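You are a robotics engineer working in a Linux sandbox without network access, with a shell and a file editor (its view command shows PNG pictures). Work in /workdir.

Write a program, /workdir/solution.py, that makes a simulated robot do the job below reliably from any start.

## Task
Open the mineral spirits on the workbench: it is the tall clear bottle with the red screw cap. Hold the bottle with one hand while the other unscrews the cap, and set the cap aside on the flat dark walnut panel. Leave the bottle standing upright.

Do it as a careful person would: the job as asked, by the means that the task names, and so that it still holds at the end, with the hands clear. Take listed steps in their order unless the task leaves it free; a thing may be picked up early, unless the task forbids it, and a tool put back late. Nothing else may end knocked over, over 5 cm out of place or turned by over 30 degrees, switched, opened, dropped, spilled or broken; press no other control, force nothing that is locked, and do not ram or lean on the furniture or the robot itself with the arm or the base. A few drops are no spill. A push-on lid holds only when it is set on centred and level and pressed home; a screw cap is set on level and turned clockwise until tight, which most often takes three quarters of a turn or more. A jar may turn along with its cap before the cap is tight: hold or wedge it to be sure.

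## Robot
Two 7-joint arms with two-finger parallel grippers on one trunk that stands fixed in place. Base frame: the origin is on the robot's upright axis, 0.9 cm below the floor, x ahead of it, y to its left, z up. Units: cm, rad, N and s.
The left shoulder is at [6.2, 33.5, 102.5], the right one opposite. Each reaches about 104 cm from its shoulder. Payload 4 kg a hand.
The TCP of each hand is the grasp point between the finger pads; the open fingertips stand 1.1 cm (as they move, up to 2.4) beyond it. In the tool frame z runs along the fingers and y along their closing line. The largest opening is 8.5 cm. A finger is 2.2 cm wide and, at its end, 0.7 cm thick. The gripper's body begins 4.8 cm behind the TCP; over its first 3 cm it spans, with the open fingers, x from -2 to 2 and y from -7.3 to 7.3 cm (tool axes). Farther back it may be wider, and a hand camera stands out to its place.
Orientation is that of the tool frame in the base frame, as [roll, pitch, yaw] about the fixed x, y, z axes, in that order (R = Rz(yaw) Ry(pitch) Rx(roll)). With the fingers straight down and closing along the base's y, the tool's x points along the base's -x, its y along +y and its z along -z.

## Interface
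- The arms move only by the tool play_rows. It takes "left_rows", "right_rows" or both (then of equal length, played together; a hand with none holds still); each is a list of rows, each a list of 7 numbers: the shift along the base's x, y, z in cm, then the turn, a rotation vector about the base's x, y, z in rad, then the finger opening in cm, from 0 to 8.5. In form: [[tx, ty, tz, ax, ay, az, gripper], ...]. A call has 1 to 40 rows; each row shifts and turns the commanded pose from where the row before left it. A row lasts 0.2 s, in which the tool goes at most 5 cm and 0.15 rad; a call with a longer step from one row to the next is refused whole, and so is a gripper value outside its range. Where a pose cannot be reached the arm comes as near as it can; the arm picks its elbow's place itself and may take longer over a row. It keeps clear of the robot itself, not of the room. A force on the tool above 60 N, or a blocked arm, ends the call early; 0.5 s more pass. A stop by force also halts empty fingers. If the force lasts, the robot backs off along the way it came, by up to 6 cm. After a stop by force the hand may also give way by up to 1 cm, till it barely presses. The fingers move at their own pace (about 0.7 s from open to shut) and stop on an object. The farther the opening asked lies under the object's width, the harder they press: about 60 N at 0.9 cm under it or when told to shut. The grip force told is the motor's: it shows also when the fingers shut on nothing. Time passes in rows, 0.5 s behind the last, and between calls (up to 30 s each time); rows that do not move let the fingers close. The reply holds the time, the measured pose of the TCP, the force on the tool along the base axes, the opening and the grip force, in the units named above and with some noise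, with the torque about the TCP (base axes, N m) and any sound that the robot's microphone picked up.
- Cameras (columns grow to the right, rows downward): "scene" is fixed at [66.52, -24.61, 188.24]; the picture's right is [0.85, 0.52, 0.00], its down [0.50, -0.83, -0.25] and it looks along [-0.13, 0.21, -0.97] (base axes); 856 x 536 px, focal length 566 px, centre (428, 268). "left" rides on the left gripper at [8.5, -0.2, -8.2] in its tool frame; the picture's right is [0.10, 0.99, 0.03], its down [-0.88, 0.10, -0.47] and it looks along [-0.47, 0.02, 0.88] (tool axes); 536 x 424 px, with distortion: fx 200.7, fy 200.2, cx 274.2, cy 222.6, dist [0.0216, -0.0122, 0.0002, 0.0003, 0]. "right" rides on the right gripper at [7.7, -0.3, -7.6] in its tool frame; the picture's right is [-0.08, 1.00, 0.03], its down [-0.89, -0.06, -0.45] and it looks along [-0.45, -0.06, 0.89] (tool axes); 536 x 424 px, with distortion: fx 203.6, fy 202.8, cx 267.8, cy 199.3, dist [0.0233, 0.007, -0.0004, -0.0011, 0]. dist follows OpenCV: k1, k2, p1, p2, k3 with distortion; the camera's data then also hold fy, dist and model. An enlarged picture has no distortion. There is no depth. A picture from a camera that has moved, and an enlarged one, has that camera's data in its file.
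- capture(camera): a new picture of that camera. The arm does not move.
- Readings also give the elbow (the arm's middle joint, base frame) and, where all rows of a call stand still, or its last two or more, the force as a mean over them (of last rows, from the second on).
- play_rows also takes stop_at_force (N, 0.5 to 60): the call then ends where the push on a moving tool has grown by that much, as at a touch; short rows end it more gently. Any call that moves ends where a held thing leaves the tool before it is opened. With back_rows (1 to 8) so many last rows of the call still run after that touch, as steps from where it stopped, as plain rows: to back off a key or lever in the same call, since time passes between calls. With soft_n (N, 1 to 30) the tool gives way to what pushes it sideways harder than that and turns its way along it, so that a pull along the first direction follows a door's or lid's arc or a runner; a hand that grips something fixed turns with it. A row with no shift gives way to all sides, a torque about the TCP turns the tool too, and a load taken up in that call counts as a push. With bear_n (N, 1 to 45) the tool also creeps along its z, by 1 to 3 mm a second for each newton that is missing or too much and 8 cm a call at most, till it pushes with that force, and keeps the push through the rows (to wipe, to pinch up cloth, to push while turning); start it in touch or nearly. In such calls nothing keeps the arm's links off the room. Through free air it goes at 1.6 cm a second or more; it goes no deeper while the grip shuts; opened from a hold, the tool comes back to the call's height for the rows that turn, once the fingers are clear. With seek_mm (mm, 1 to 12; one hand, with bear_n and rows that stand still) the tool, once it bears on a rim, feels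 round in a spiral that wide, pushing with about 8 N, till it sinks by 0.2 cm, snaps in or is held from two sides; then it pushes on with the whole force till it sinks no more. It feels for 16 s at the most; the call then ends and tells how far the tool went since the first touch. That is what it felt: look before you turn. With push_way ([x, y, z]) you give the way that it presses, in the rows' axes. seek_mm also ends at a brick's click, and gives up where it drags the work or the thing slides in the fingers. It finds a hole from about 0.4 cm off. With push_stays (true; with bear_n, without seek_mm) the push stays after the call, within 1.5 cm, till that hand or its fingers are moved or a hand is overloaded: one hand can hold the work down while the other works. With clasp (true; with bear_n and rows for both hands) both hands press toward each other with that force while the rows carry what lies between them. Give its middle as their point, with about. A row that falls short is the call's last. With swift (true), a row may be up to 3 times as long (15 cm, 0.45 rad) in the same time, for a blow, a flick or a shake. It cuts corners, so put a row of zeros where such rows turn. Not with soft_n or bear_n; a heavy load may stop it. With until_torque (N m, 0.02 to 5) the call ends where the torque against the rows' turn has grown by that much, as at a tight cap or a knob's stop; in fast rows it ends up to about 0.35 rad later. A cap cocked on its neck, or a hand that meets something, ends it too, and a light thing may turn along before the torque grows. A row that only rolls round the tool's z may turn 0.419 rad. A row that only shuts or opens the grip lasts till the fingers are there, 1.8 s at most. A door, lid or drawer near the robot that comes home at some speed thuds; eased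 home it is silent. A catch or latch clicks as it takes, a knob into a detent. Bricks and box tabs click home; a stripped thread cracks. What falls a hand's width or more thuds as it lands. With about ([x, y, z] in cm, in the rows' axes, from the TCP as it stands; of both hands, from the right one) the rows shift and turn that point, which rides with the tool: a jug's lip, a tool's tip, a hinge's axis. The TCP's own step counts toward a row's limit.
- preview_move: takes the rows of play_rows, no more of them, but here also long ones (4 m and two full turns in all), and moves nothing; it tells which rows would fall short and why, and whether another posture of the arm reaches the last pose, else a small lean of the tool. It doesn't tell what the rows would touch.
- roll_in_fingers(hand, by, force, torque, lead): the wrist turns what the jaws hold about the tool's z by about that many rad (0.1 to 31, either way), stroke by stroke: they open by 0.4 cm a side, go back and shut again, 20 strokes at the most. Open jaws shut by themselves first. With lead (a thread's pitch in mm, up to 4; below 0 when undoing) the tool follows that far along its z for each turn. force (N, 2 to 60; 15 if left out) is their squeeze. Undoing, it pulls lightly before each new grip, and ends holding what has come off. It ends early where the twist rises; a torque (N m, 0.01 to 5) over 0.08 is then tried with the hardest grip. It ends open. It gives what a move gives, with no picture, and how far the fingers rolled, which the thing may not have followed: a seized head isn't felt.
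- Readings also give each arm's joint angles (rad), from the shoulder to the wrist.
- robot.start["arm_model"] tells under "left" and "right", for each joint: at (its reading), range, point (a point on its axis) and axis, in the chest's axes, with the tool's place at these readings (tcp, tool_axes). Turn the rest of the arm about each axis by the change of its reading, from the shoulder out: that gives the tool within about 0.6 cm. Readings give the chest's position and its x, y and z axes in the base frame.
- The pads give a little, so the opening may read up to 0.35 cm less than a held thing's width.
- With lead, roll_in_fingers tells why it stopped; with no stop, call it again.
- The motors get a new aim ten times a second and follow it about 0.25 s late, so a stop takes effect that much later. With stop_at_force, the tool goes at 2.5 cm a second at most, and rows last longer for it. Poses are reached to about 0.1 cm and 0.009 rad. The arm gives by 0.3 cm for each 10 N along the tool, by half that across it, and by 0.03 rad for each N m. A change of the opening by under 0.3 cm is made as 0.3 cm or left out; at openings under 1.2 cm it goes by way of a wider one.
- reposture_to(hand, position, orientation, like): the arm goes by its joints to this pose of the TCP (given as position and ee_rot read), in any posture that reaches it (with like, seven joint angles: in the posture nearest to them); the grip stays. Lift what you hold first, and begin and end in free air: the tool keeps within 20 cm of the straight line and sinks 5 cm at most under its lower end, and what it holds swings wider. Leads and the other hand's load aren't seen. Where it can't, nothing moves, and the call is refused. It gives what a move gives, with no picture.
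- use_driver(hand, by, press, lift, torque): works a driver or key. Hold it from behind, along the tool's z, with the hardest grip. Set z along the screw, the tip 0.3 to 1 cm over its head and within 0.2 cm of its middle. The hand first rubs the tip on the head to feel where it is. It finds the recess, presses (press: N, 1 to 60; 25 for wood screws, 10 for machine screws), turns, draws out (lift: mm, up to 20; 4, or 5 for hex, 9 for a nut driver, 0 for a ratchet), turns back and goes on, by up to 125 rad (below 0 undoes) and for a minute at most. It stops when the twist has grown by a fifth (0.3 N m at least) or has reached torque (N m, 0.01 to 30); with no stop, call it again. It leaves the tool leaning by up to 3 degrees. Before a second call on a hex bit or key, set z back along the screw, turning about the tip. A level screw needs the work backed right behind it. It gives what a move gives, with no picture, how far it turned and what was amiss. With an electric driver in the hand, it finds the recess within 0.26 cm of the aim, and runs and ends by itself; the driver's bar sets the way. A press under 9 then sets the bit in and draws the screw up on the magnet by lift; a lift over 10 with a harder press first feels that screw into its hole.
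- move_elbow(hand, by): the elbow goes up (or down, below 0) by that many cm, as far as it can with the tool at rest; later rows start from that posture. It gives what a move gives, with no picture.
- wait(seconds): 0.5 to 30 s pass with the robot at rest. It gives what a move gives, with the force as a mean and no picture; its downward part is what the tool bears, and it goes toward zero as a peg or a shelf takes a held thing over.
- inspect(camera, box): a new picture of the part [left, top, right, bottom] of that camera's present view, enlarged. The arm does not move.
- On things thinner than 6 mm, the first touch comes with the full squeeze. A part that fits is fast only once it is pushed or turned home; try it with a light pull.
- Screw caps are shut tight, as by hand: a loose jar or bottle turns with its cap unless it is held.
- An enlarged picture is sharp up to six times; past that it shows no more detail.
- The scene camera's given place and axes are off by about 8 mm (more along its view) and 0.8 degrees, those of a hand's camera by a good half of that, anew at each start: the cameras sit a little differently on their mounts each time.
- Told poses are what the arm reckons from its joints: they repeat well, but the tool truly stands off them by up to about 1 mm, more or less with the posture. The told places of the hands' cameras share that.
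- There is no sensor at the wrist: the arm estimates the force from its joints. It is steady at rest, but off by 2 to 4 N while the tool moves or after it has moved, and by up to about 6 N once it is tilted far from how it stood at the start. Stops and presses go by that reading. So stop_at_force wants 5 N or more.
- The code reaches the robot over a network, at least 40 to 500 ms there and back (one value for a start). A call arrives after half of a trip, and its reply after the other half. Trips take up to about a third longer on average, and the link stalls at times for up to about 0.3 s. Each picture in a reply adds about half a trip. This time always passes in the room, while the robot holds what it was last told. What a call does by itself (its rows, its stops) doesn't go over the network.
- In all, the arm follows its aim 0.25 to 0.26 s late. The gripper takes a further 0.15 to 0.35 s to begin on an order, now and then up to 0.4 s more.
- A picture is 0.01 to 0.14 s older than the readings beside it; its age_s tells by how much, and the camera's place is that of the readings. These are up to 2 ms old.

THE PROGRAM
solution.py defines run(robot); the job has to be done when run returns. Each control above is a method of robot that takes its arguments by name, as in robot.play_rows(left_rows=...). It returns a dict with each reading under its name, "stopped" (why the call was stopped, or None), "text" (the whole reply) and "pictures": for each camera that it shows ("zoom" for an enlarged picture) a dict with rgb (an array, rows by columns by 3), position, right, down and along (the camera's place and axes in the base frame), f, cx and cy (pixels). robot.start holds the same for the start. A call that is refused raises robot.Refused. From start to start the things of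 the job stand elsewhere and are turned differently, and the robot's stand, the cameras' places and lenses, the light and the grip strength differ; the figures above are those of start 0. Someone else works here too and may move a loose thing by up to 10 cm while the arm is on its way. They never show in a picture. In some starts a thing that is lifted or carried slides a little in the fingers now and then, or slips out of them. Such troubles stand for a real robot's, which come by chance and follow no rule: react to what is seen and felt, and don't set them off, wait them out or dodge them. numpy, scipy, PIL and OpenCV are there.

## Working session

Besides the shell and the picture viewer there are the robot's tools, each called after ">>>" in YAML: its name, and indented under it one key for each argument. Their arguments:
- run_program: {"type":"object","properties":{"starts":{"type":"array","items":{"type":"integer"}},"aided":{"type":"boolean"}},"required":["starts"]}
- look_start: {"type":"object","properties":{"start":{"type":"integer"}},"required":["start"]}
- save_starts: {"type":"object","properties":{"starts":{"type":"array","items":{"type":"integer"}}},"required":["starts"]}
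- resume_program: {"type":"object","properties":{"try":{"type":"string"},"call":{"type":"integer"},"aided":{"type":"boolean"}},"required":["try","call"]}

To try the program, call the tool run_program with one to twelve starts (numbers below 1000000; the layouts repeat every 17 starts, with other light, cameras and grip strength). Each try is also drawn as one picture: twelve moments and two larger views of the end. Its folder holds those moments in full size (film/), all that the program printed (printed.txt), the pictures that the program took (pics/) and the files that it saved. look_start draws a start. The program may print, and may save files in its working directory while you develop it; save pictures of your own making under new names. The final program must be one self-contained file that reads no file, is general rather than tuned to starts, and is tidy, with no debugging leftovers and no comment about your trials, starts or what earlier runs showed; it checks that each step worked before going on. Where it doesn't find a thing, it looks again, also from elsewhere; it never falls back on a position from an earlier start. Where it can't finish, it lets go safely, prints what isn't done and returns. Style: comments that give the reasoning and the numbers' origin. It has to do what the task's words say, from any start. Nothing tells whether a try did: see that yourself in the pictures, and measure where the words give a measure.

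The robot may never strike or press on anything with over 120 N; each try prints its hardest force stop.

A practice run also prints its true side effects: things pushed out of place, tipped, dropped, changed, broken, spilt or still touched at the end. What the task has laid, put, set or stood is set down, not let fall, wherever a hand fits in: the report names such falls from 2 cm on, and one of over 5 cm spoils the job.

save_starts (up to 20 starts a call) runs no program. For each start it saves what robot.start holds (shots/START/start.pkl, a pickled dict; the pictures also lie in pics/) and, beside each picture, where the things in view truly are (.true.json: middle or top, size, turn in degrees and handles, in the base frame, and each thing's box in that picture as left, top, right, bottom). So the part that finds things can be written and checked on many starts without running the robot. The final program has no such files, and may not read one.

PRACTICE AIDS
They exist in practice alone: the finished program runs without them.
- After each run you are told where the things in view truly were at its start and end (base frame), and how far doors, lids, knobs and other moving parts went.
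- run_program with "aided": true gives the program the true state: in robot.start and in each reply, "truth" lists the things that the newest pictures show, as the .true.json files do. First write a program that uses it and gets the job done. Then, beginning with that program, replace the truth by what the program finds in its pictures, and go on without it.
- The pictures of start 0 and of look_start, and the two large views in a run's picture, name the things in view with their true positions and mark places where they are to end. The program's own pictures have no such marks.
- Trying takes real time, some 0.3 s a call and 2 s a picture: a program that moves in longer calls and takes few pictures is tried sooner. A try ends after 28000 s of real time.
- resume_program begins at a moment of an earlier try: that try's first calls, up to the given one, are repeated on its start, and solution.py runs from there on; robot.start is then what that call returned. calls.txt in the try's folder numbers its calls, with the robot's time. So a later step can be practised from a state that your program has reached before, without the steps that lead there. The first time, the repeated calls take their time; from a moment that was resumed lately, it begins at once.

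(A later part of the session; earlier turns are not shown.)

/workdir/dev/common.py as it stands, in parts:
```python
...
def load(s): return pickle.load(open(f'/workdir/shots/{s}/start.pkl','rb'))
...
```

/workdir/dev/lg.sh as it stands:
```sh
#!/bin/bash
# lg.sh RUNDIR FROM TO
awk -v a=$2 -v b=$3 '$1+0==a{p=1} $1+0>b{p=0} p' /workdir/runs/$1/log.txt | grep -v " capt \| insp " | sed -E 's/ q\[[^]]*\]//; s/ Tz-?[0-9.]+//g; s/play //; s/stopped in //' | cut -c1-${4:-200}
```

```bash
cd /workdir; dev/lg.sh 046_start5 20 125 175
```

```text
20 37.7 left n9 p[62.96 20.32 121.86] |l F[-2 0 0] o8.51/0 |r F[1 2 -1] o8.51/0 min[70.4 15.5 103.0] y59 t0 lid[70.4 15.5 114.8] y132 t0
## fit [70.56 15.45 115.85] [0.83 -0.01 -0.33] 1.66 0.07
22 43.6 repo right n0 p[59.33 8.91 123.81] |l F[-2 1 0] o8.51/0 |r F[4 4 0] o8.51/0 min[70.4 15.5 103.0] y59 t0 lid[70.4 15.5 114.8] y132 t0
## check [0.05 -0.01 0.00] 0.00
24 47.0 right n11 p[59.35 8.69 102.25] |l F[-2 1 0] o8.51/0 |r F[2 4 0] o8.51/0 min[70.4 15.5 103.0] y59 t0 lid[70.4 15.5 114.8] y132 t0
## check [0.06 -0.01 0.00] 0.00
26 48.3 right n2 p[62.39 10.50 102.25] |l F[-2 1 0] o8.51/0 |r F[0 4 0] o8.51/0 min[70.4 15.5 103.0] y59 t0 lid[70.4 15.5 114.8] y132 t0
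## check [0.05 -0.01 0.00] 0.00
28 49.5 right n2 p[65.01 12.03 102.28] |l F[-2 1 0] o8.51/0 |r F[1 3 0] o8.51/0 min[70.4 15.5 103.0] y59 t0 lid[70.4 15.5 114.8] y132 t0
## check [0.05 -0.01 0.00] 0.01
30 52.4 right n10 p[70.57 15.32 102.25] |l F[-2 1 0] o8.51/0 |r F[2 5 0] o8.51/0 min[70.4 15.5 103.0] y59 t0 lid[70.4 15.5 114.8] y132 t0
## check [0.05 -0.01 0.00] 0.01
32 54.0 right n1 p[70.58 15.31 102.27] |l F[-2 1 0] o8.51/0 |r F[1 5 0] o8.21/0 min[70.5 15.5 103.0] y59 t0 lid[70.5 15.5 114.8] y132 t0
33 55.6 wait None min[70.5 15.5 103.0] y59 t0 lid[70.5 15.5 114.8] y132 t0
34 57.0 right n1 p[70.56 15.34 102.27] |l F[-2 1 0] o8.51/0 |r F[1 4 0] o7.92/0 min[70.6 15.5 103.0] y58 t0 lid[70.6 15.5 114.8] y131 t0
35 58.6 wait None min[70.6 15.5 103.0] y58 t0 lid[70.6 15.5 114.8] y131 t0
36 60.0 right n1 p[70.57 15.33 102.27] |l F[-2 1 0] o8.51/0 |r F[2 4 0] o8.25/0 min[70.6 15.5 103.0] y58 t0 lid[70.6 15.5 114.8] y131 t0
37 61.2 right n1 p[70.56 15.35 102.27] |l F[-2 1 0] o8.51/0 |r F[1 4 0] o7.71/0 min[70.6 15.4 103.0] y57 t0 lid[70.6 15.4 114.8] y130 t0
38 62.9 wait None min[70.6 15.4 103.0] y57 t0 lid[70.6 15.4 114.8] y130 t0
39 64.8 right n1 p[70.55 15.33 102.36] |l F[-2 1 0] o8.51/0 |r F[2 3 0] o7.52/0 min[70.8 15.5 103.0] y57 t0 lid[70.8 15.5 114.8] y130 t0 STOP row 1 (right hand): the held thin
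40 65.5 right n1 p[70.57 15.40 102.28] |l F[-2 1 0] o8.51/0 |r F[2 3 0] o7.52/0 min[70.8 15.5 103.0] y57 t0 lid[70.8 15.5 114.8] y130 t0 STOP row 1 (right hand): the held thin
41 67.2 wait None min[70.8 15.5 103.0] y57 t0 lid[70.8 15.5 114.8] y130 t0
42 69.0 right n1 p[70.56 15.42 102.27] |l F[-2 1 0] o8.51/0 |r F[3 3 0] o7.12/0 min[71.0 15.6 103.0] y57 t0 lid[71.0 15.6 114.8] y130 t0 STOP row 1 (right hand): the held thin
43 70.6 right n1 p[70.56 15.42 102.27] |l F[-2 1 0] o8.51/0 |r F[2 3 2] o7.12/1 min[71.0 15.6 103.0] y57 t0 lid[71.0 15.6 114.8] y130 t0
44 72.2 wait None min[71.0 15.6 103.0] y57 t0 lid[71.0 15.6 114.8] y130 t0
45 73.6 right n1 p[70.54 15.42 102.20] |l F[-2 1 0] o8.51/0 |r F[2 4 0] o7.45/0 min[71.0 15.6 103.0] y57 t0 lid[71.0 15.6 114.8] y130 t0
46 74.8 right n1 p[70.53 15.42 102.19] |l F[-2 1 0] o8.51/0 |r F[2 4 0] o6.95/2 min[71.0 15.7 103.0] y57 t0 lid[71.0 15.7 114.8] y130 t0
47 76.5 wait None min[71.0 15.7 103.0] y57 t0 lid[71.0 15.7 114.8] y130 t0
48 77.8 right n1 p[70.55 15.39 102.18] |l F[-2 1 0] o8.51/0 |r F[2 3 0] o7.24/0 min[71.0 15.7 103.0] y57 t0 lid[71.0 15.7 114.8] y130 t0
49 79.0 right n1 p[70.55 15.42 102.21] |l F[-2 1 0] o8.51/0 |r F[2 5 1] o6.84/5 min[71.1 15.7 103.0] y56 t0 lid[71.1 15.7 114.8] y129 t0
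50 80.7 wait None min[71.1 15.7 103.0] y56 t0 lid[71.1 15.7 114.8] y129 t0
## check [0.70 0.12 0.00] 0.01
## held 0.53
## plan 0.60 -0.96 -0.11
52 83.1 left n4 p[70.93 16.01 120.22] |l F[-4 0 1] o5.83/0 |r F[1 4 2] o6.80/5 min[71.1 15.7 103.0] y56 t0 lid[71.1 15.7 114.8] y129 t0
53 85.5 left n5 p[70.99 15.95 116.22] |l F[-4 1 0] o5.83/0 |r F[2 4 2] o6.84/5 min[71.1 15.7 103.0] y56 t0 lid[71.1 15.7 114.8] y129 t0
## miss [-0.04 0.05 0.02]
54 87.2 left n1 p[71.03 15.90 116.25] |l F[-5 1 0] o3.48/95 |r F[2 5 2] o6.80/5 min[71.1 15.7 103.0] y56 t0 lid[71.1 15.7 114.8] y130 t0
56 88.7 left n3 p[70.92 15.82 116.26] |l F[-3 0 4] o3.48/95 |r F[2 5 2] o6.84/6 min[71.1 15.6 103.0] y56 t0 lid[71.1 15.6 114.8] y146 t0
## alike 0.95
58 90.1 left n3 p[70.87 15.73 116.25] |l F[-2 -1 2] o3.48/94 |r F[2 5 1] o6.84/5 min[71.1 15.6 103.0] y56 t0 lid[71.1 15.7 114.8] y162 t0
## alike 0.94
60 91.8 left n3 p[70.81 15.67 116.25] |l F[-2 1 0] o3.48/95 |r F[0 5 1] o6.80/5 min[71.1 15.7 103.0] y56 t0 lid[71.1 15.7 114.8] y179 t0
## alike 0.98
62 93.4 left n1 p[70.82 15.56 116.16] |l F[-2 0 -3] o5.83/0 |r F[0 5 1] o6.80/5 min[71.1 15.7 103.0] y56 t0 lid[71.1 15.7 114.8] y179 t0
63 96.1 left n8 p[71.04 15.93 116.29] |l F[-4 1 2] o5.83/0 |r F[0 5 0] o6.84/6 min[71.1 15.7 103.0] y56 t0 lid[71.1 15.7 114.8] y179 t0
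## miss [0.01 0.03 0.04]
64 97.7 left n1 p[71.00 15.91 116.28] |l F[-5 0 1] o3.48/95 |r F[1 5 0] o6.80/4 min[71.1 15.7 103.0] y56 t0 lid[71.1 15.7 114.8] y180 t0
66 99.4 left n3 p[70.91 15.82 116.32] |l F[-4 1 3] o3.48/94 |r F[2 5 0] o6.84/5 min[71.1 15.6 103.0] y56 t0 lid[71.1 15.6 114.8] y-164 t0
## alike 0.95
68 101.0 left n3 p[70.83 15.74 116.30] |l F[-3 0 0] o3.48/95 |r F[2 4 0] o6.84/5 min[71.1 15.7 103.0] y56 t0 lid[71.1 15.7 114.9] y-148 t0
## alike 0.95
70 102.6 left n3 p[70.80 15.67 116.30] |l F[-1 0 1] o3.48/95 |r F[0 4 0] o6.80/5 min[71.1 15.7 103.0] y56 t0 lid[71.1 15.7 114.9] y-132 t0
## alike 0.98
72 104.3 left n1 p[70.81 15.65 116.18] |l F[-2 0 0] o5.83/0 |r F[0 5 0] o6.84/5 min[71.1 15.7 103.0] y56 t0 lid[71.1 15.7 114.9] y-132 t0
73 107.0 left n8 p[70.98 15.97 116.38] |l F[-4 2 0] o5.83/0 |r F[1 5 0] o6.80/5 min[71.1 15.7 103.0] y56 t0 lid[71.1 15.7 114.9] y-132 t0
## miss [-0.05 0.07 0.08]
74 108.9 left n1 p[70.95 15.94 116.38] |l F[-4 1 0] o3.48/36 |r F[1 4 0] o6.80/5 min[71.1 15.7 103.0] y56 t0 lid[71.1 15.7 114.9] y-132 t0
76 110.4 left n3 p[70.85 15.86 116.37] |l F[-4 1 2] o3.48/35 |r F[2 4 -1] o6.84/5 min[71.1 15.6 103.0] y56 t0 lid[71.1 15.6 114.9] y-115 t0
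## alike 0.96
78 112.0 left n3 p[70.80 15.79 116.40] |l F[-3 0 2] o3.48/36 |r F[1 4 -1] o6.84/6 min[71.1 15.7 103.0] y56 t0 lid[71.1 15.7 114.9] y-99 t0
## alike 0.97
80 113.6 left n3 p[70.79 15.67 116.40] |l F[-3 0 -1] o3.48/35 |r F[2 5 -1] o6.80/5 min[71.1 15.7 103.0] y56 t0 lid[71.1 15.7 114.9] y-83 t0
## alike 0.98
82 115.1 left n1 p[70.81 15.67 116.28] |l F[-3 0 -2] o5.87/0 |r F[1 5 -1] o6.80/5 min[71.1 15.7 103.0] y56 t0 lid[71.1 15.7 114.9] y-83 t0
83 117.7 left n8 p[70.92 15.95 116.47] |l F[-4 0 0] o5.87/0 |r F[1 5 -1] o6.80/5 min[71.1 15.7 103.0] y56 t0 lid[71.1 15.7 114.9] y-83 t0
## miss [-0.11 0.05 0.11]
84 119.6 left n1 p[70.92 15.95 116.47] |l F[-4 1 0] o3.48/29 |r F[0 5 -1] o6.80/5 min[71.1 15.7 103.0] y56 t0 lid[71.1 15.7 114.9] y-83 t0
86 121.0 left n3 p[70.84 15.85 116.46] |l F[-3 1 3] o3.48/29 |r F[1 4 -1] o6.84/5 min[71.1 15.6 103.0] y56 t0 lid[71.1 15.6 114.9] y-66 t0
## alike 0.98
88 122.5 left n3 p[70.78 15.81 116.46] |l F[-3 0 2] o3.48/29 |r F[2 4 0] o6.84/5 min[71.1 15.7 103.0] y56 t0 lid[71.1 15.7 115.0] y-50 t0
## alike 0.96
90 124.2 left n3 p[70.79 15.69 116.46] |l F[-2 0 1] o3.48/29 |r F[1 5 0] o6.80/5 min[71.1 15.7 103.0] y56 t0 lid[71.1 15.7 115.0] y-34 t0
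## alike 0.96
92 125.7 left n1 p[70.77 15.68 116.32] |l F[-1 0 -2] o5.76/0 |r F[0 5 0] o6.80/5 min[71.1 15.7 103.0] y56 t0 lid[71.1 15.7 115.0] y-34 t0
93 128.1 left n8 p[70.88 15.87 116.59] |l F[-4 0 0] o5.76/0 |r F[0 4 0] o6.80/5 min[71.1 15.7 103.0] y56 t0 lid[71.1 15.7 115.0] y-34 t0
## miss [-0.15 -0.03 0.18]
94 130.1 left n1 p[70.94 15.98 116.54] |l F[-4 0 1] o3.48/37 |r F[0 5 0] o6.80/5 min[71.1 15.7 103.0] y56 t0 lid[71.1 15.7 115.0] y-34 t0
96 131.5 left n3 p[70.85 15.84 116.52] |l F[-4 1 3] o3.48/36 |r F[0 5 0] o6.80/5 min[71.1 15.7 103.0] y56 t0 lid[71.1 15.6 115.0] y-18 t0
## alike 0.99
98 133.0 left n3 p[70.80 15.81 116.50] |l F[-2 0 1] o3.48/36 |r F[1 6 0] o6.80/6 min[71.1 15.7 103.0] y56 t0 lid[71.1 15.7 115.0] y-1 t0
## alike 1.00
100 134.7 left n3 p[70.70 15.69 116.49] |l F[-1 1 1] o3.48/36 |r F[1 5 0] o6.80/6 min[71.1 15.7 103.0] y56 t0 lid[71.1 15.7 115.0] y15 t0
## alike 0.99
102 136.3 left n1 p[70.72 15.70 116.37] |l F[-1 1 -2] o5.76/0 |r F[1 5 0] o6.80/5 min[71.1 15.7 103.0] y56 t0 lid[71.1 15.7 115.0] y15 t0
103 138.9 left n8 p[70.95 16.03 116.59] |l F[-5 1 1] o5.76/0 |r F[0 5 0] o6.80/6 min[71.1 15.7 103.0] y56 t0 lid[71.0 15.7 115.0] y15 t0
## miss [-0.08 0.13 0.12]
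104 140.9 left n1 p[70.94 16.03 116.57] |l F[-5 1 1] o3.51/36 |r F[0 5 0] o6.80/5 min[71.1 15.7 103.0] y56 t0 lid[71.1 15.7 115.0] y14 t0
106 142.4 left n3 p[70.84 15.89 116.58] |l F[-2 0 3] o3.51/36 |r F[2 5 -1] o6.80/5 min[71.1 15.7 103.0] y56 t0 lid[71.1 15.6 115.0] y30 t0
## alike 0.99
108 143.9 left n3 p[70.76 15.86 116.55] |l F[-2 0 2] o3.51/36 |r F[2 5 0] o6.80/5 min[71.1 15.7 103.0] y56 t0 lid[71.1 15.7 115.0] y46 t0
## alike 0.99
110 145.5 left n3 p[70.71 15.72 116.55] |l F[-2 1 0] o3.51/36 |r F[2 5 -1] o6.80/6 min[71.1 15.7 103.0] y56 t0 lid[71.1 15.7 115.0] y63 t0
## alike 0.99
113 150.1 left n17 p[70.72 15.70 120.61] |l F[-2 0 -3] o3.51/37 |r F[2 5 -1] o6.80/5 min[71.1 15.7 103.0] y56 t0 lid[71.1 15.7 119.1] y63 t0
## alike 0.99
115 151.7 right n1 p[70.57 15.38 102.18] |l F[-2 0 -3] o3.51/36 |r F[2 4 -1] o8.51/0 min[71.1 15.7 103.0] y56 t0 lid[71.1 15.7 119.0] y63 t0
116 155.7 right n17 p[59.29 8.79 102.21] |l F[-2 0 -3] o3.51/36 |r F[2 4 -2] o8.51/0 min[71.1 15.7 103.0] y56 t0 lid[71.1 15.7 119.0] y63 t0
## let go
117 158.2 right n9 p[59.29 8.73 128.97] |l F[-1 1 -2] o3.51/36 |r F[1 4 0] o8.51/0 min[71.1 15.7 103.0] y56 t0 lid[71.1 15.7 119.0] y63 t0
118 164.2 repo right n0 p[48.02 -42.03 134.00] |l F[-2 1 -2] o3.51/36 |r F[1 3 1] o8.51/0 min[71.1 15.7 103.0] y56 t0 lid[71.1 15.7 119.0] y63 t0
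## panel 0.79 [82.50 -21.00 92.22] [15.00 8.10]
122 171.9 left n30 p[82.45 -20.91 100.55] |l F[-2 0 -1] o3.51/37 |r F[1 4 1] o8.51/0 min[71.1 15.7 103.0] y56 t0 lid[82.9 -21.2 99.0] y34 t6
## carried None
123 178.1 left n40 p[82.44 -20.93 95.30] |l F[-3 1 0] o3.51/36 |r F[2 3 1] o8.51/0 min[71.1 15.7 103.0] y56 t0 lid[82.8 -21.2 93.8] y34 t6 STOP row 27 (left hand): the force o
## touch 95.30
124 179.9 left n20 p[82.41 -20.92 95.29] |l F[-3 1 0] o3.51/36 |r F[2 4 1] o8.51/0 min[71.1 15.7 103.0] y56 t0 lid[82.8 -21.2 93.8] y34 t6 STOP row 6 (left hand): the force on
## touch 95.29
125 181.2 left n1 p[82.41 -20.92 95.27] |l F[-3 1 0] o6.48/0 |r F[2 4 1] o8.51/0 min[71.1 15.7 103.0] y56 t0 lid[82.8 -21.4 93.6] y32 t0
```

```bash
cd /workdir; dev/lg.sh 046_start14 20 135 175 | head -75
```

```text
20 42.3 left n9 p[65.41 11.12 110.22] |l F[0 0 -1] o8.53/0 |r F[0 0 0] o8.53/0 min[71.7 5.0 92.7] y-101 t0 lid[71.7 5.0 103.3] y-101 t0
## fit [71.66 5.03 104.39] [0.04 -0.49 -0.25] 1.42 0.04
22 49.7 repo right n0 p[59.73 -0.08 112.41] |l F[-1 2 -1] o8.53/0 |r F[1 1 -2] o8.53/0 min[71.7 5.0 92.7] y-101 t0 lid[71.7 5.0 103.3] y-101 t0
## check [0.04 0.00 0.00] 0.01
24 52.9 right n10 p[59.74 -0.07 92.71] |l F[-1 2 -1] o8.53/0 |r F[0 -1 -1] o8.53/0 min[71.7 5.0 92.7] y-101 t0 lid[71.7 5.0 103.3] y-101 t0
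## check [0.04 0.00 0.00] 0.00
26 54.4 right n2 p[62.93 1.26 92.73] |l F[-1 2 -2] o8.53/0 |r F[0 0 -2] o8.53/0 min[71.7 5.0 92.7] y-101 t0 lid[71.7 5.0 103.3] y-101 t0
## check [0.05 0.00 0.00] 0.01
28 56.0 right n2 p[65.78 2.46 92.67] |l F[-1 2 -1] o8.53/0 |r F[-1 1 -2] o8.53/0 min[71.7 5.0 92.7] y-101 t0 lid[71.7 5.0 103.3] y-101 t0
## check [0.05 0.00 0.00] 0.01
30 59.1 right n10 p[71.68 5.08 92.66] |l F[-1 2 -1] o8.53/0 |r F[-1 -1 -2] o8.53/0 min[71.7 5.0 92.7] y-101 t0 lid[71.7 5.0 103.3] y-101 t0
## check [0.04 -0.00 0.00] 0.01
32 61.0 right n1 p[71.69 5.10 92.67] |l F[-1 2 -1] o8.53/0 |r F[-2 -1 -2] o8.24/0 min[71.7 5.0 92.7] y-101 t0 lid[71.7 5.0 103.3] y-101 t0
33 62.7 wait None min[71.7 5.0 92.7] y-101 t0 lid[71.7 5.0 103.3] y-101 t0
34 64.2 right n1 p[71.69 5.10 92.67] |l F[-1 2 -1] o8.53/0 |r F[-2 -1 -2] o7.92/0 min[71.7 5.0 92.7] y-101 t0 lid[71.7 5.0 103.3] y-101 t0
35 65.9 wait None min[71.7 5.0 92.7] y-101 t0 lid[71.7 5.0 103.3] y-101 t0
36 67.4 right n1 p[71.69 5.10 92.67] |l F[-1 2 -1] o8.53/0 |r F[-2 -1 -2] o7.52/0 min[71.7 5.0 92.7] y-101 t0 lid[71.7 5.0 103.3] y-101 t0
37 69.1 wait None min[71.7 5.0 92.7] y-101 t0 lid[71.7 5.0 103.3] y-101 t0
38 70.6 right n1 p[71.69 5.10 92.67] |l F[-1 2 -1] o8.53/0 |r F[-2 0 -2] o7.24/0 min[71.7 5.0 92.7] y-101 t0 lid[71.7 5.0 103.3] y-101 t0
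39 72.3 wait None min[71.7 5.0 92.7] y-101 t0 lid[71.7 5.0 103.3] y-101 t0
40 73.8 right n1 p[71.71 5.05 92.68] |l F[-1 2 -1] o8.53/0 |r F[-1 -1 -2] o6.91/1 min[71.7 5.0 92.7] y-101 t0 lid[71.7 5.0 103.3] y-101 t0
41 75.6 wait None min[71.7 5.0 92.7] y-101 t0 lid[71.7 5.0 103.3] y-101 t0
42 77.0 right n1 p[71.70 5.06 92.67] |l F[-1 2 -1] o8.53/0 |r F[-1 -1 -2] o7.24/0 min[71.7 5.0 92.7] y-101 t0 lid[71.7 5.0 103.3] y-101 t0
43 78.2 right n1 p[71.67 5.02 92.70] |l F[-1 2 -1] o8.53/0 |r F[-1 -2 -1] o6.80/4 min[71.7 5.0 92.7] y-101 t0 lid[71.7 5.0 103.3] y-101 t0
44 80.0 wait None min[71.7 5.0 92.7] y-101 t0 lid[71.7 5.0 103.3] y-101 t0
## check [0.06 0.01 0.00] 0.01
## held 0.41
## plan 0.60 -1.10 -0.20
46 82.0 left n4 p[71.47 5.36 108.65] |l F[1 0 -1] o5.83/0 |r F[0 -1 -1] o6.80/4 min[71.7 5.0 92.7] y-101 t0 lid[71.7 5.0 103.3] y-101 t0
47 83.7 left n5 p[71.41 5.36 104.64] |l F[0 2 -1] o5.83/0 |r F[0 -1 -1] o6.80/4 min[71.7 5.0 92.7] y-101 t0 lid[71.7 5.0 103.3] y-101 t0
## miss [-0.13 -0.04 -0.10]
48 85.5 left n1 p[71.47 5.45 104.62] |l F[0 3 1] o3.20/82 |r F[0 -2 -1] o6.80/5 min[71.7 4.9 92.7] y-101 t0 lid[71.7 4.9 103.3] y-101 t0
50 87.6 left n3 p[71.18 5.17 104.63] |l F[-2 2 -1] o3.20/82 |r F[1 -1 -3] o6.77/2 min[71.4 4.7 92.7] y-88 t0 lid[71.5 4.7 103.3] y-85 t0 STOP row 3 (right hand): the held thin
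51 88.5 left n1 p[71.36 5.19 104.64] |l F[-3 0 -1] o3.20/82 |r F[2 0 -3] o6.77/2 min[71.5 4.7 92.7] y-87 t1 lid[71.7 4.8 103.3] y-84 t1
## alike 0.68
53 90.3 left n1 p[71.47 5.30 104.57] |l F[-1 1 -1] o5.83/0 |r F[0 0 -3] o6.77/3 min[71.4 4.7 92.7] y-87 t0 lid[71.4 4.7 103.3] y-84 t0
54 91.6 left n3 p[71.57 5.34 104.80] |l F[-1 1 -2] o5.83/0 |r F[0 0 -3] o6.77/3 min[71.4 4.7 92.7] y-87 t0 lid[71.5 4.7 103.3] y-84 t0
## miss [0.03 -0.06 0.06]
55 93.1 right n1 p[71.82 4.91 92.68] |l F[-1 2 -1] o5.83/0 |r F[0 0 -2] o7.09/0 min[71.4 4.7 92.7] y-87 t0 lid[71.4 4.7 103.3] y-84 t0
56 94.4 right n1 p[71.81 4.88 92.69] |l F[-1 2 -1] o5.83/0 |r F[0 -1 -2] o6.62/6 min[71.4 4.7 92.7] y-87 t0 lid[71.4 4.7 103.3] y-84 t0
57 96.2 wait None min[71.4 4.7 92.7] y-87 t0 lid[71.4 4.7 103.3] y-84 t0
58 97.7 left n1 p[71.43 5.30 104.82] |l F[-2 0 0] o3.17/82 |r F[3 0 -3] o6.62/5 min[71.5 4.7 92.7] y-87 t1 lid[71.6 4.8 103.3] y-84 t1
60 99.8 left n3 p[71.37 5.17 104.83] |l F[1 0 -1] o3.17/82 |r F[2 1 -2] o6.59/4 min[71.6 4.7 92.7] y-80 t0 lid[71.7 4.7 103.3] y-70 t0 STOP row 3 (right hand): the held thing 
61 100.7 left n1 p[71.40 5.17 104.83] |l F[-2 0 0] o3.17/82 |r F[2 1 -2] o6.59/4 min[71.7 4.7 92.7] y-79 t1 lid[71.7 4.7 103.3] y-68 t0
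## alike 0.84
63 102.5 left n3 p[71.32 5.01 104.83] |l F[-2 -2 2] o3.17/81 |r F[2 0 -3] o6.62/5 min[71.7 4.6 92.7] y-79 t1 lid[71.7 4.7 103.3] y-50 t0
## alike 0.84
65 104.4 left n3 p[71.29 4.95 104.82] |l F[-2 -2 3] o3.17/82 |r F[2 1 -2] o6.62/4 min[71.7 4.7 92.7] y-79 t1 lid[71.8 4.8 103.4] y-33 t1
## alike 0.82
67 106.4 left n1 p[71.40 5.11 104.64] |l F[-1 0 -1] o5.80/0 |r F[-1 0 -2] o6.62/4 min[71.6 4.6 92.7] y-79 t0 lid[71.7 4.7 103.3] y-33 t0
68 109.2 left n9 p[71.57 5.44 104.86] |l F[0 2 -1] o5.80/0 |r F[-1 -1 -3] o6.62/4 min[71.6 4.6 92.7] y-79 t0 lid[71.7 4.7 103.3] y-33 t0
## miss [0.03 0.04 0.06]
69 110.6 right n1 p[71.88 4.81 92.68] |l F[0 1 -1] o5.80/0 |r F[0 0 -3] o6.91/0 min[71.6 4.6 92.7] y-79 t0 lid[71.6 4.6 103.3] y-33 t0
70 111.8 right n1 p[71.86 4.80 92.72] |l F[0 1 -1] o5.80/0 |r F[-1 -1 -2] o6.52/7 min[71.6 4.6 92.7] y-79 t0 lid[71.6 4.6 103.3] y-34 t0
71 113.5 wait None min[71.6 4.6 92.7] y-79 t0 lid[71.6 4.6 103.3] y-34 t0
72 115.1 left n1 p[71.46 5.34 104.85] |l F[-2 0 0] o3.17/81 |r F[1 0 -2] o6.52/7 min[71.7 4.6 92.7] y-79 t0 lid[71.7 4.7 103.3] y-34 t0
74 116.8 left n3 p[71.35 5.26 104.89] |l F[-4 0 3] o3.17/82 |r F[3 1 -2] o6.52/6 min[71.7 4.7 92.7] y-80 t1 lid[71.8 4.7 103.4] y-17 t0
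## alike 0.99
76 118.7 left n3 p[71.23 5.10 104.90] |l F[-4 -1 1] o3.17/82 |r F[3 0 0] o6.52/6 min[71.7 4.7 92.7] y-80 t1 lid[71.8 4.7 103.4] y0 t0
## alike 0.97
78 120.6 left n3 p[71.21 4.99 104.89] |l F[-4 -2 0] o3.17/82 |r F[3 1 0] o6.48/6 min[71.7 4.7 92.7] y-80 t1 lid[71.9 4.8 103.4] y17 t1
## alike 0.92
80 123.3 left n1 p[71.16 5.00 104.90] |l F[0 0 -2] o5.80/0 |r F[-1 0 0] o6.52/7 min[71.6 4.7 92.7] y-81 t0 lid[71.6 4.7 103.4] y17 t0
81 126.3 left n9 p[71.58 5.37 104.97] |l F[0 1 -1] o5.80/0 |r F[-2 0 -1] o6.52/7 min[71.6 4.7 92.7] y-81 t0 lid[71.6 4.7 103.4] y17 t0
## miss [0.04 -0.03 0.12]
82 128.1 left n1 p[71.53 5.35 104.95] |l F[-2 0 1] o3.17/37 |r F[2 2 0] o6.48/6 min[71.7 4.7 92.7] y-81 t0 lid[71.8 4.7 103.4] y17 t0
84 129.8 left n3 p[71.40 5.32 104.95] |l F[-2 0 1] o3.17/38 |r F[2 2 -1] o6.48/6 min[71.7 4.7 92.7] y-81 t1 lid[71.8 4.8 103.4] y34 t1
## alike 0.97
86 131.6 left n3 p[71.33 5.12 104.98] |l F[-2 -3 3] o3.17/37 |r F[3 1 -2] o6.48/5 min[71.7 4.7 92.7] y-81 t1 lid[71.8 4.8 103.4] y51 t1
## alike 0.97
88 133.5 left n3 p[71.28 4.99 104.96] |l F[-5 -3 1] o3.17/38 |r F[3 2 -2] o6.48/6 min[71.7 4.7 92.7] y-81 t1 lid[71.8 4.8 103.5] y68 t0
## alike 0.95
90 136.3 left n1 p[71.24 4.99 104.97] |l F[0 0 -2] o5.83/0 |r F[0 0 -2] o6.52/7 min[71.7 4.7 92.7] y-81 t0 lid[71.7 4.7 103.4] y68 t0
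91 139.9 left n9 p[71.59 5.39 104.89] |l F[-1 1 -1] o5.83/0 |r F[-1 0 -3] o6.52/7 min[71.7 4.7 92.7] y-81 t0 lid[71.7 4.7 103.4] y68 t0
## miss [0.05 -0.01 -0.02]
```

```bash
cd /workdir; cat dev/sq.py; for r in 041 042 043 044 045 046; do python3 dev/sq.py $r | cut -c1-230; done; ls runs/046_start5/pics | tr '\n' ' ' | cut -c1-900; python3 -c "
import json,glob
for n in (5,14,9):
  for f in glob.glob(f'shots/{n}/pics/*scene.true.json'):
    d=json.load(open(f))
    for t in (d if isinstance(d,list) else d.get('things',[])):
        if t['name'] in ('mineral spirits','lid'): print(n,t)
"
```

```text
import re,glob,sys
for d in sorted(sum([glob.glob(f'/workdir/runs/{a}_*') for a in sys.argv[1:]],[])):
    L=open(d+'/log.txt').read().split('\n');out=[];rel=None;t0=None;held=False
    for l in L:
        m=re.search(r'min\[.*?\] y(-?\d+).*lid\[.*?\] y(-?\d+)',l)
        if m and rel is None: rel=(int(m[2])-int(m[1]))%360
        o=re.search(r'\|r .*? o([\d.]+/\d+)',l);t=re.match(r'\d+ ([\d.]+) play',l)
        if l.startswith('## held'): held=True;out.append('||')
        if l.startswith('## let go'): break
        if o and ' right n1 ' in l and not held and not o[1].endswith('/0'): out.append(o[1]+f'({float(t[1])-t0:.1f})')
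        elif o and held and ' left n1 ' not in l and (not out or out[-1]!=o[1]): out.append(o[1])
        if t: t0=float(t[1])
    print(d[-8:],'rel',rel,' '.join(out[:16]))
1_start0 rel 84 6.96/2(3.0) 6.70/6(2.8) || 6.62/6 6.70/6 6.62/5 6.62/6 6.62/5 6.62/6 6.70/6 6.62/6 6.62/5 6.62/6 6.62/5 6.62/6 6.62/5
1_start1 rel 0 7.56/4(3.0) 7.24/10(3.3) || 7.24/11 7.24/10 7.20/9 7.24/10 7.24/9 7.20/10 7.20/9 7.20/10 7.20/9 7.24/10 7.20/10 7.20/9 7.20/10
1_start3 rel 0 7.28/5(3.1) 7.07/10(3.0) || 7.07/10 7.07/11 7.07/10 7.07/11 7.07/10 7.07/11 7.07/10 7.07/11 8.53/0
1_start4 rel 0 6.99/2(2.8) 6.28/28(2.7) || 6.76/6 6.72/6 6.72/5 6.76/6 6.72/5 6.76/6 6.72/5 6.72/6 6.72/5 6.72/6 6.76/6 6.72/6 6.72/5
1_start5 rel 73 7.52/2(3.0) 7.28/4(2.9) 6.99/10(2.9) || 6.99/10 6.99/9 6.99/10 6.99/9 6.99/10 6.99/9 6.99/10 8.47/0
1_start6 rel 48 7.24/1(3.0) 7.00/2(2.9) 6.72/6(3.1) || 6.72/6 6.72/5 6.72/6 6.72/5 6.72/4 6.72/5 6.72/4 6.72/5 8.53/0
1_start7 rel 35 7.24/1(3.0) 6.44/25(3.0) 6.36/38(2.6) || 6.44/10 6.44/9 6.44/10 6.44/9 6.44/10 6.44/9 6.44/10 6.44/9 6.44/10 6.44/9 6.44/10 6.44/9
1_start8 rel 68 6.96/1(3.8) 6.76/4(4.0) 6.55/7(3.6) || 6.53/7 6.53/6 6.53/7 6.53/6 6.53/7 6.53/6 6.53/7 6.53/6 6.53/7 6.53/6 6.53/7 6.53/6
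2_start0 rel 84 6.92/1(3.2) 6.73/4(2.8) 6.44/12(2.9) || 6.44/12 6.44/13 6.44/12 6.44/11 6.44/12 8.51/0
_start10 rel 46 6.91/1(3.2) 6.59/8(3.3) || 6.59/8 6.59/7 6.59/8 6.59/7 6.59/6 6.56/6 6.59/8 6.56/7 6.56/6 6.59/7 6.56/6 8.53/0
_start12 rel 0 7.57/1(2.9) 7.29/4(2.7) 7.14/6(2.8) || 7.14/5 7.14/6 7.10/6 7.14/6 7.10/6 7.14/6 7.10/6 7.14/6 7.14/5 7.10/6 7.14/7 7.10/6
_start13 rel 0 6.96/2(2.7) 6.68/10(2.7) || 6.68/10 6.68/11 6.68/10 6.68/9 6.68/10 6.68/9 6.64/9 6.68/9 6.64/9 6.64/8 6.64/9 6.64/8 6.64/9
_start14 rel 0 6.55/8(3.2) || 6.55/8 6.59/8 6.55/8 6.55/7 6.55/8 6.55/7 6.55/8 6.55/7 6.55/8 6.55/7 6.55/8 6.55/7 8.53/0
2_start4 rel 0 6.97/2(2.8) 6.65/8(2.8) || 6.65/8 6.65/7 6.65/8 6.67/8 6.72/7 6.72/6 6.72/5 6.72/6 6.72/5 6.72/6 6.72/7 6.72/6 6.72/5
2_start6 rel 48 7.00/2(2.9) 6.33/22(3.1) 6.43/8(3.6) || 6.43/8 8.53/0
2_start7 rel 35 7.24/1(3.0) 6.95/2(0.6) 6.68/1(3.6) 6.68/2(0.8) 6.44/9(4.3) 6.44/8(0.8) || 6.44/9 6.44/8 6.44/9 6.44/8 6.44/7 8.52/0
2_start8 rel 68 6.96/1(3.8) 6.73/4(3.7) 6.55/8(3.6) || 6.55/8 6.53/6 6.53/7 6.53/6 6.53/7 6.47/6 6.53/6 6.47/6 6.53/6 6.53/7 6.53/6 6.53/7
2_start9 rel 54 6.96/1(2.9) 6.64/1(3.4) 6.64/2(0.8) 6.36/1(3.5) 6.36/4(0.8) 5.84/49(3.7) || 6.04/13 6.04/12 6.04/13 6.00/12 6.00/13 6.00/12 6.00/13 6.00/12 6.00/13
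5_start1 rel 0 7.56/3(3.1) || 7.60/4 7.56/3 7.56/4 7.56/3 7.56/2 7.56/3 7.56/2 7.56/3 7.56/2 7.56/3 8.52/0
_start11 rel 69 
_start12 rel 0 7.57/1(2.9) 7.45/1(1.1) 7.37/2(1.2) 7.22/6(1.2) || 7.22/5 7.18/4 7.22/5 7.18/4 7.18/5 7.18/4 7.18/5 7.18/4 7.18/5 7.18/4 8.50/0
_start13 rel 0 7.20/1(2.8) 6.96/2(1.0) 6.80/5(1.2) || 6.80/4 6.80/5 6.80/4 6.80/3 6.80/4 6.80/3 6.80/4 6.80/3 6.80/4 6.80/3 6.80/4 8.48/0
_start14 rel 0 6.55/7(3.2) || 6.55/7 6.55/8 6.52/7 6.55/7 6.55/8 6.55/7 6.52/7 6.52/6 6.52/7 6.52/6 6.52/7 6.52/6 6.52/5 8.53/0
_start15 rel 0 7.10/1(1.6) 7.28/2(3.1) 6.79/4(0.9) || 6.79/4 6.79/3 6.79/4 6.79/3 6.79/4 6.79/3 6.79/4 6.79/3 6.79/4 6.79/3 6.79/4 8.50/0
_start16 rel 64 7.55/3(2.9) 7.39/4(1.0) || 7.39/4 7.39/3 7.39/4 7.39/3 7.39/4 7.42/4 7.39/3 7.39/4 7.39/3 7.39/4 7.39/3 7.39/4 8.51/0
5_start3 rel 0 7.32/3(3.1) 7.19/7(1.3) || 7.19/6 7.25/6 7.19/6 7.25/6 7.19/6 7.25/6 7.19/6 7.19/5 7.19/6 8.53/0
5_start5 rel 73 7.56/2(3.0) 7.24/4(1.2) || 7.24/5 7.24/4 7.24/5 7.24/4 8.51/0
5_start9 rel 54 6.92/1(2.8) 6.80/5(1.2) || 6.80/5 6.80/4 6.80/5 6.80/4 6.80/5 6.80/4 6.80/5 6.80/4 6.80/5 6.80/4 8.52/0
6_start0 rel 84 6.70/3(2.9) 6.55/5(1.2) || 6.55/6 6.55/5 6.55/4 6.55/5 6.51/5 6.51/4 6.55/5 6.51/5 6.51/4 6.51/5 6.51/4 8.51/0
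6_start1 rel 0 7.60/3(3.1) || 7.60/4 7.60/3 7.56/2 7.60/3 7.56/3 7.56/2 7.56/4 7.56/3 7.56/2 7.56/3 7.56/2 7.56/1 7.56/2 7.56/3
_start11 rel 69 7.57/3(2.9) 7.44/5(1.0) || 7.44/5 7.44/6 7.44/5 7.44/6 7.44/5 7.44/6 7.44/5 7.44/4 7.44/5 7.44/4 7.44/5 7.44/4 7.44/6
_start14 rel 0 6.91/1(3.2) 6.80/4(1.2) || 6.80/4 6.77/2 6.77/3 7.09/0 6.62/6 6.59/4 6.62/5 6.62/4 6.91/0 6.52/7 6.52/6 6.48/6 6.52/7
6_start2 rel 30 7.75/2(1.2) 7.65/4(1.4) || 7.65/4 7.65/5 7.65/4 7.65/5 7.65/4 7.65/5 7.65/4 7.65/3 7.65/4 7.65/5 7.65/4 7.65/5 7.65/4
6_start5 rel 73 7.12/1(1.6) 6.95/2(1.2) 6.84/5(1.2) || 6.80/5 6.84/5 6.84/6 6.84/5 6.80/5 6.84/6 6.84/5 6.80/5 6.84/5 6.84/6 6.80/5 6.84/5
000_left.json 000_left.png 000_right.json 000_right.png 000_scene.json 000_scene.png 007_left.json 007_left.png 008_right.json 008_right.png 009_scene.json 009_scene.png 011_left.json 011_left.png 012_right.json 012_right.png 013_scene.json 013_scene.png 015_zoom.json 015_zoom.png 018_zoom.json 018_zoom.png 020_zoom.json 020_zoom.png 023_zoom.json 023_zoom.png 025_zoom.json 025_zoom.png 028_zoom.json 028_zoom.png 030_zoom.json 030_zoom.png 032_zoom.json 032_zoom.png 035_zoom.json 035_zoom.png 037_zoom.json 037_zoom.png 062_zoom.json 062_zoom.png 067_right.json 067_right.png 070_right.json 070_right.png 072_right.json 072_right.png 074_right.json 074_right.png 079_right.json 079_right.png 081_right.json 081_right.png 083_right.json 083_right.png 086_right.json 086_right.png 091_right.json 091_right.png 093_right.json 093_right.png 095_right.json 095_right.png 098_right.json 098_right.png 
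5 {'name': 'mineral spirits', 'centre': [70.4, 15.5, 103.0], 'size': [7.8, 7.8, 24.9], 'yaw': 59.0, 'tilt': 0, 'foot_top_z': [90.5, 115.4], 'box': [507, 316, 569, 384]}
5 {'name': 'lid', 'centre': [70.4, 15.5, 114.8], 'size': [3.5, 3.5, 2.3], 'yaw': 132.0, 'tilt': 0, 'foot_top_z': [113.6, 115.9], 'box': [541, 312, 568, 340]}
14 {'name': 'mineral spirits', 'centre': [71.7, 5.0, 92.7], 'size': [7.0, 7.0, 22.6], 'yaw': -101.0, 'tilt': 0, 'foot_top_z': [81.4, 104.0], 'box': [440, 352, 489, 400]}
14 {'name': 'lid', 'centre': [71.7, 5.0, 103.3], 'size': [3.2, 3.2, 2.0], 'yaw': -101.0, 'tilt': 0, 'foot_top_z': [102.3, 104.3], 'box': [456, 365, 480, 389]}
9 {'name': 'mineral spirits', 'centre': [64.1, 6.0, 92.8], 'size': [7.0, 7.0, 22.5], 'yaw': -62.0, 'tilt': 0, 'foot_top_z': [81.6, 104.1], 'box': [424, 307, 475, 370]}
9 {'name': 'lid', 'centre': [64.1, 6.0, 103.4], 'size': [3.2, 3.2, 2.0], 'yaw': -8.0, 'tilt': 0, 'foot_top_z': [102.4, 104.5], 'box': [439, 308, 464, 335]}Traceback (most recent call last):
  File "/workdir/dev/sq.py", line 3, in <module>
    L=open(d+'/log.txt').read().split('\n');out=[];rel=None;t0=None;held=False
      ~~~~^^^^^^^^^^^^^^
FileNotFoundError: [Errno 2] No such file or directory: '/workdir/runs/043_start9/log.txt'
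Traceback (most recent call last):
  File "/workdir/dev/sq.py", line 3, in <module>
    L=open(d+'/log.txt').read().split('\n');out=[];rel=None;t0=None;held=False
      ~~~~^^^^^^^^^^^^^^
FileNotFoundError: [Errno 2] No such file or directory: '/workdir/runs/044_start9/log.txt'
```

```bash
cd /workdir; sed -n 30,52p runs/046_start5/calls.txt | cut -c1-150; dev/lg.sh 042_start9 30 50 175; cat runs/043_start9/printed.txt runs/044_start9/printed.txt | cut -c1-300 | head -30; printf 'def run(robot):\n    print(robot.start["text"][-300:])\n' > solution.py
```

```text
30 52.4 s play_rows
31 52.5 s inspect
32 54.0 s play_rows
33 55.6 s wait
34 57.0 s play_rows
35 58.6 s wait
36 60.0 s play_rows
37 61.2 s play_rows
38 62.9 s wait
39 64.8 s play_rows
40 65.5 s play_rows
41 67.2 s wait
42 69.0 s play_rows
43 70.6 s play_rows
44 72.2 s wait
45 73.6 s play_rows
46 74.8 s play_rows
47 76.5 s wait
48 77.8 s play_rows
49 79.0 s play_rows
50 80.7 s wait
51 80.8 s inspect
52 83.1 s play_rows
30 54.4 right n10 p[64.03 6.06 92.59] |l F[0 0 -1] o8.52/0 |r F[3 1 -4] o8.52/0 min[64.1 6.0 92.8] y-62 t0 lid[64.1 6.0 103.4] y-8 t0
## check [0.00 0.02 0.00] 0.01
32 55.8 right n1 p[64.08 6.02 92.60] |l F[0 0 -1] o8.52/0 |r F[3 1 -4] o8.24/0 min[64.1 6.0 92.8] y-62 t0 lid[64.1 6.0 103.4] y-8 t0
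33 57.4 wait None min[64.1 6.0 92.8] y-62 t0 lid[64.1 6.0 103.4] y-8 t0
34 58.7 right n1 p[64.10 6.02 92.63] |l F[0 0 -1] o8.52/0 |r F[3 1 -4] o7.92/0 min[64.1 6.0 92.8] y-62 t0 lid[64.1 6.0 103.4] y-8 t0
35 60.2 wait None min[64.1 6.0 92.8] y-62 t0 lid[64.1 6.0 103.4] y-8 t0
36 61.5 right n1 p[64.09 6.02 92.64] |l F[0 0 -1] o8.52/0 |r F[3 1 -4] o7.52/0 min[64.1 6.0 92.8] y-62 t0 lid[64.1 6.0 103.4] y-8 t0
37 63.1 wait None min[64.1 6.0 92.8] y-62 t0 lid[64.1 6.0 103.4] y-8 t0
38 64.3 right n1 p[64.09 6.02 92.64] |l F[0 0 -1] o8.52/0 |r F[3 1 -4] o7.24/0 min[64.1 6.0 92.8] y-62 t0 lid[64.1 6.0 103.4] y-8 t0
39 65.9 wait None min[64.1 6.0 92.8] y-62 t0 lid[64.1 6.0 103.4] y-8 t0
40 67.2 right n1 p[64.06 6.05 92.64] |l F[0 0 -1] o8.52/0 |r F[3 3 -4] o6.96/1 min[64.2 6.0 92.8] y-63 t0 lid[64.2 6.0 103.4] y-9 t0
41 68.8 wait None min[64.2 6.0 92.8] y-63 t0 lid[64.2 6.0 103.4] y-9 t0
42 70.6 right n1 p[64.08 6.05 92.66] |l F[0 0 -1] o8.52/0 |r F[4 2 -4] o6.64/1 min[64.2 6.1 92.8] y-63 t0 lid[64.2 6.1 103.4] y-9 t0 STOP row 1 (right hand): the held thing le
43 71.4 right n1 p[64.08 6.06 92.65] |l F[0 0 -1] o8.52/0 |r F[5 2 -3] o6.64/2 min[64.2 6.1 92.8] y-63 t0 lid[64.2 6.1 103.4] y-9 t0
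44 73.0 wait None min[64.2 6.1 92.8] y-63 t0 lid[64.2 6.1 103.4] y-9 t0
45 74.9 right n1 p[64.04 5.99 92.48] |l F[0 0 0] o8.52/0 |r F[5 2 -4] o6.36/1 min[64.2 6.1 92.8] y-63 t0 lid[64.2 6.1 103.4] y-9 t0 STOP row 1 (right hand): the held thing lef
46 75.7 right n1 p[64.04 5.99 92.48] |l F[0 0 0] o8.52/0 |r F[5 2 -5] o6.36/4 min[64.2 6.1 92.8] y-63 t0 lid[64.2 6.1 103.4] y-9 t0
47 77.2 wait None min[64.2 6.1 92.8] y-63 t0 lid[64.2 6.1 103.4] y-9 t0
48 79.4 right n1 p[64.07 6.00 92.55] |l F[0 0 0] o8.52/0 |r F[5 2 -3] o5.84/49 min[64.3 6.2 92.8] y-63 t0 lid[64.3 6.2 103.4] y-9 t0
49 80.9 wait None min[64.3 6.2 92.8] y-63 t0 lid[64.3 6.2 103.4] y-9 t0
## check [0.16 0.17 0.00] 0.01
## held 1.00
## plan 0.60 -0.88 0.02
```

>>> resume_program:
  try: "046_start5"
  call: 50

```text
start 5: the program ran to its end; ended at 81 s after 0 calls; force stops 0; side effects: white spirit broken; white spirit is still touched; picture: runs/047_start5/film.png
truly, at the start (base frame, cm): mineral spirits middle [70.4, 15.5, 103.0], turned 59.0 degrees; walnut back panel middle [83.0, -21.3, 91.5], turned 165.0 degrees; vice screw bar middle [51.1, 28.5, 95.3], turned to -0.0 degrees (shut 0.0, open 200.0); vice jaw middle [58.7, 29.2, 97.7], slid to -0.0 (shut 0.0, open 8.2); lid middle [70.4, 15.5, 114.8], turned 132.0 degrees
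truly, at the end (base frame, cm): mineral spirits middle [71.1, 15.7, 103.0], turned 56.0 degrees; walnut back panel middle [83.0, -21.3, 91.5], turned 165.0 degrees; lid middle [71.1, 15.7, 114.8], turned 129.0 degrees; vice jaw middle [58.7, 29.2, 97.7], slid to -0.0 (shut 0.0, open 8.2); vice screw bar middle [51.1, 28.5, 95.3], turned to -0.0 degrees (shut 0.0, open 200.0); left workbench drawer middle [80.2, 1.4, 78.1], slid to 0.0 (shut 0.0, open 39.4); brush cup middle [88.6, 38.8, 95.3], turned 63.0 degrees; glue bottle middle [101.8, 22.6, 99.9], turned -100.0 degrees; water spray bottle trigger middle [100.8, 32.9, 109.0], turned to -0.0 degrees (shut 0.0, open 20.0); water spray bottle middle [103.7, 32.0, 102.1], turned -18.0 degrees; dowel tin middle [102.8, -9.0, 93.1], turned 61.0 degrees
truly, parts that move: vice screw bar turns from 0 (shut) to 200 (open) degrees: -0 at the start, -0 to -0 on the way, -0 at the end; vice jaw slides from 0 (shut) to 82 (open) mm: -0 at the start, -0 to -0 on the way, -0 at the end; left workbench drawer slides from 0 (shut) to 394 (open) mm: 0 at the start, 0 to 0 on the way, 0 at the end; water spray bottle trigger turns from 0 (shut) to 20 (open) degrees: -0 at the start, -0 to -0 on the way, -0 at the end
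[1.59, 5.07, 1.09]
right_torque: [0.15, -0.22, -0.3]
right_opening: 6.8
right_finger_force: 4.9
right_joint angles: [0.866, 0.88, 0.253, 1.672, -0.201, -0.895, -0.082]
right_elbow: [27.5, -8.6, 129.2]
chest position: [0.0, 0.02, 102.47]
chest axes: [[1.0, 0.0, 0.0], [0.0, 1.0, 0.0], [0.0, 0.0, 1.0]]
```

>>> resume_program:
  try: "046_start5"
  call: 41

```text
start 5: the program ran to its end; ended at 67 s after 0 calls; force stops 0; side effects: white spirit is still touched; picture: runs/048_start5/film.png
truly, at the start (base frame, cm): mineral spirits middle [70.4, 15.5, 103.0], turned 59.0 degrees; walnut back panel middle [83.0, -21.3, 91.5], turned 165.0 degrees; vice screw bar middle [51.1, 28.5, 95.3], turned to -0.0 degrees (shut 0.0, open 200.0); vice jaw middle [58.7, 29.2, 97.7], slid to -0.0 (shut 0.0, open 8.2); lid middle [70.4, 15.5, 114.8], turned 132.0 degrees
truly, at the end (base frame, cm): mineral spirits middle [70.8, 15.5, 103.0], turned 57.0 degrees; walnut back panel middle [83.0, -21.3, 91.5], turned 165.0 degrees; lid middle [70.8, 15.5, 114.8], turned 130.0 degrees; vice jaw middle [58.7, 29.2, 97.7], slid to -0.0 (shut 0.0, open 8.2); vice screw bar middle [51.1, 28.5, 95.3], turned to -0.0 degrees (shut 0.0, open 200.0); left workbench drawer middle [80.2, 1.4, 78.1], slid to 0.0 (shut 0.0, open 39.4); brush cup middle [88.6, 38.8, 95.3], turned 63.0 degrees; glue bottle middle [101.8, 22.6, 99.9], turned -100.0 degrees; water spray bottle trigger middle [100.8, 32.9, 109.0], turned to -0.0 degrees (shut 0.0, open 20.0); water spray bottle middle [103.7, 32.0, 102.1], turned -18.0 degrees; dowel tin middle [102.8, -9.0, 93.1], turned 61.0 degrees
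truly, parts that move: vice screw bar turns from 0 (shut) to 200 (open) degrees: -0 at the start, -0 to -0 on the way, -0 at the end; vice jaw slides from 0 (shut) to 82 (open) mm: -0 at the start, -0 to -0 on the way, -0 at the end; left workbench drawer slides from 0 (shut) to 394 (open) mm: 0 at the start, 0 to 0 on the way, 0 at the end; water spray bottle trigger turns from 0 (shut) to 20 (open) degrees: -0 at the start, -0 to -0 on the way, -0 at the end
95, 2.7, -0.12]
right_torque: [0.14, -0.24, -0.08]
right_opening: 7.52
right_finger_force: 0.1
right_joint angles: [0.869, 0.881, 0.255, 1.672, -0.204, -0.901, -0.082]
right_elbow: [27.5, -8.5, 129.1]
chest position: [0.0, 0.02, 102.47]
chest axes: [[1.0, 0.0, 0.0], [0.0, 1.0, 0.0], [0.0, 0.0, 1.0]]
```

>>> resume_program:
  try: "046_start5"
  call: 44

```text
start 5: the program ran to its end; ended at 72 s after 0 calls; force stops 0; side effects: white spirit broken; white spirit is still touched; picture: runs/049_start5/film.png
truly, at the start (base frame, cm): mineral spirits middle [70.4, 15.5, 103.0], turned 59.0 degrees; walnut back panel middle [83.0, -21.3, 91.5], turned 165.0 degrees; vice screw bar middle [51.1, 28.5, 95.3], turned to -0.0 degrees (shut 0.0, open 200.0); vice jaw middle [58.7, 29.2, 97.7], slid to -0.0 (shut 0.0, open 8.2); lid middle [70.4, 15.5, 114.8], turned 132.0 degrees
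truly, at the end (base frame, cm): mineral spirits middle [71.0, 15.6, 103.0], turned 57.0 degrees; walnut back panel middle [83.0, -21.3, 91.5], turned 165.0 degrees; lid middle [71.0, 15.6, 114.8], turned 130.0 degrees; vice jaw middle [58.7, 29.2, 97.7], slid to -0.0 (shut 0.0, open 8.2); vice screw bar middle [51.1, 28.5, 95.3], turned to -0.0 degrees (shut 0.0, open 200.0); brush cup middle [88.6, 38.8, 95.3], turned 63.0 degrees; glue bottle middle [101.8, 22.6, 99.9], turned -100.0 degrees; water spray bottle trigger middle [100.8, 32.9, 109.0], turned to -0.0 degrees (shut 0.0, open 20.0); water spray bottle middle [103.7, 32.0, 102.1], turned -18.0 degrees; dowel tin middle [102.8, -9.0, 93.1], turned 61.0 degrees
truly, parts that move: vice screw bar turns from 0 (shut) to 200 (open) degrees: -0 at the start, -0 to -0 on the way, -0 at the end; vice jaw slides from 0 (shut) to 82 (open) mm: -0 at the start, -0 to -0 on the way, -0 at the end; water spray bottle trigger turns from 0 (shut) to 20 (open) degrees: -0 at the start, -0 to -0 on the way, -0 at the end
.8, 3.28, 2.33]
right_torque: [0.13, -0.12, -0.06]
right_opening: 7.12
right_finger_force: 0.3
right_joint angles: [0.867, 0.885, 0.257, 1.672, -0.204, -0.906, -0.082]
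right_elbow: [27.5, -8.4, 129.0]
chest position: [0.0, 0.02, 102.47]
chest axes: [[1.0, 0.0, 0.0], [0.0, 1.0, 0.0], [0.0, 0.0, 1.0]]
```

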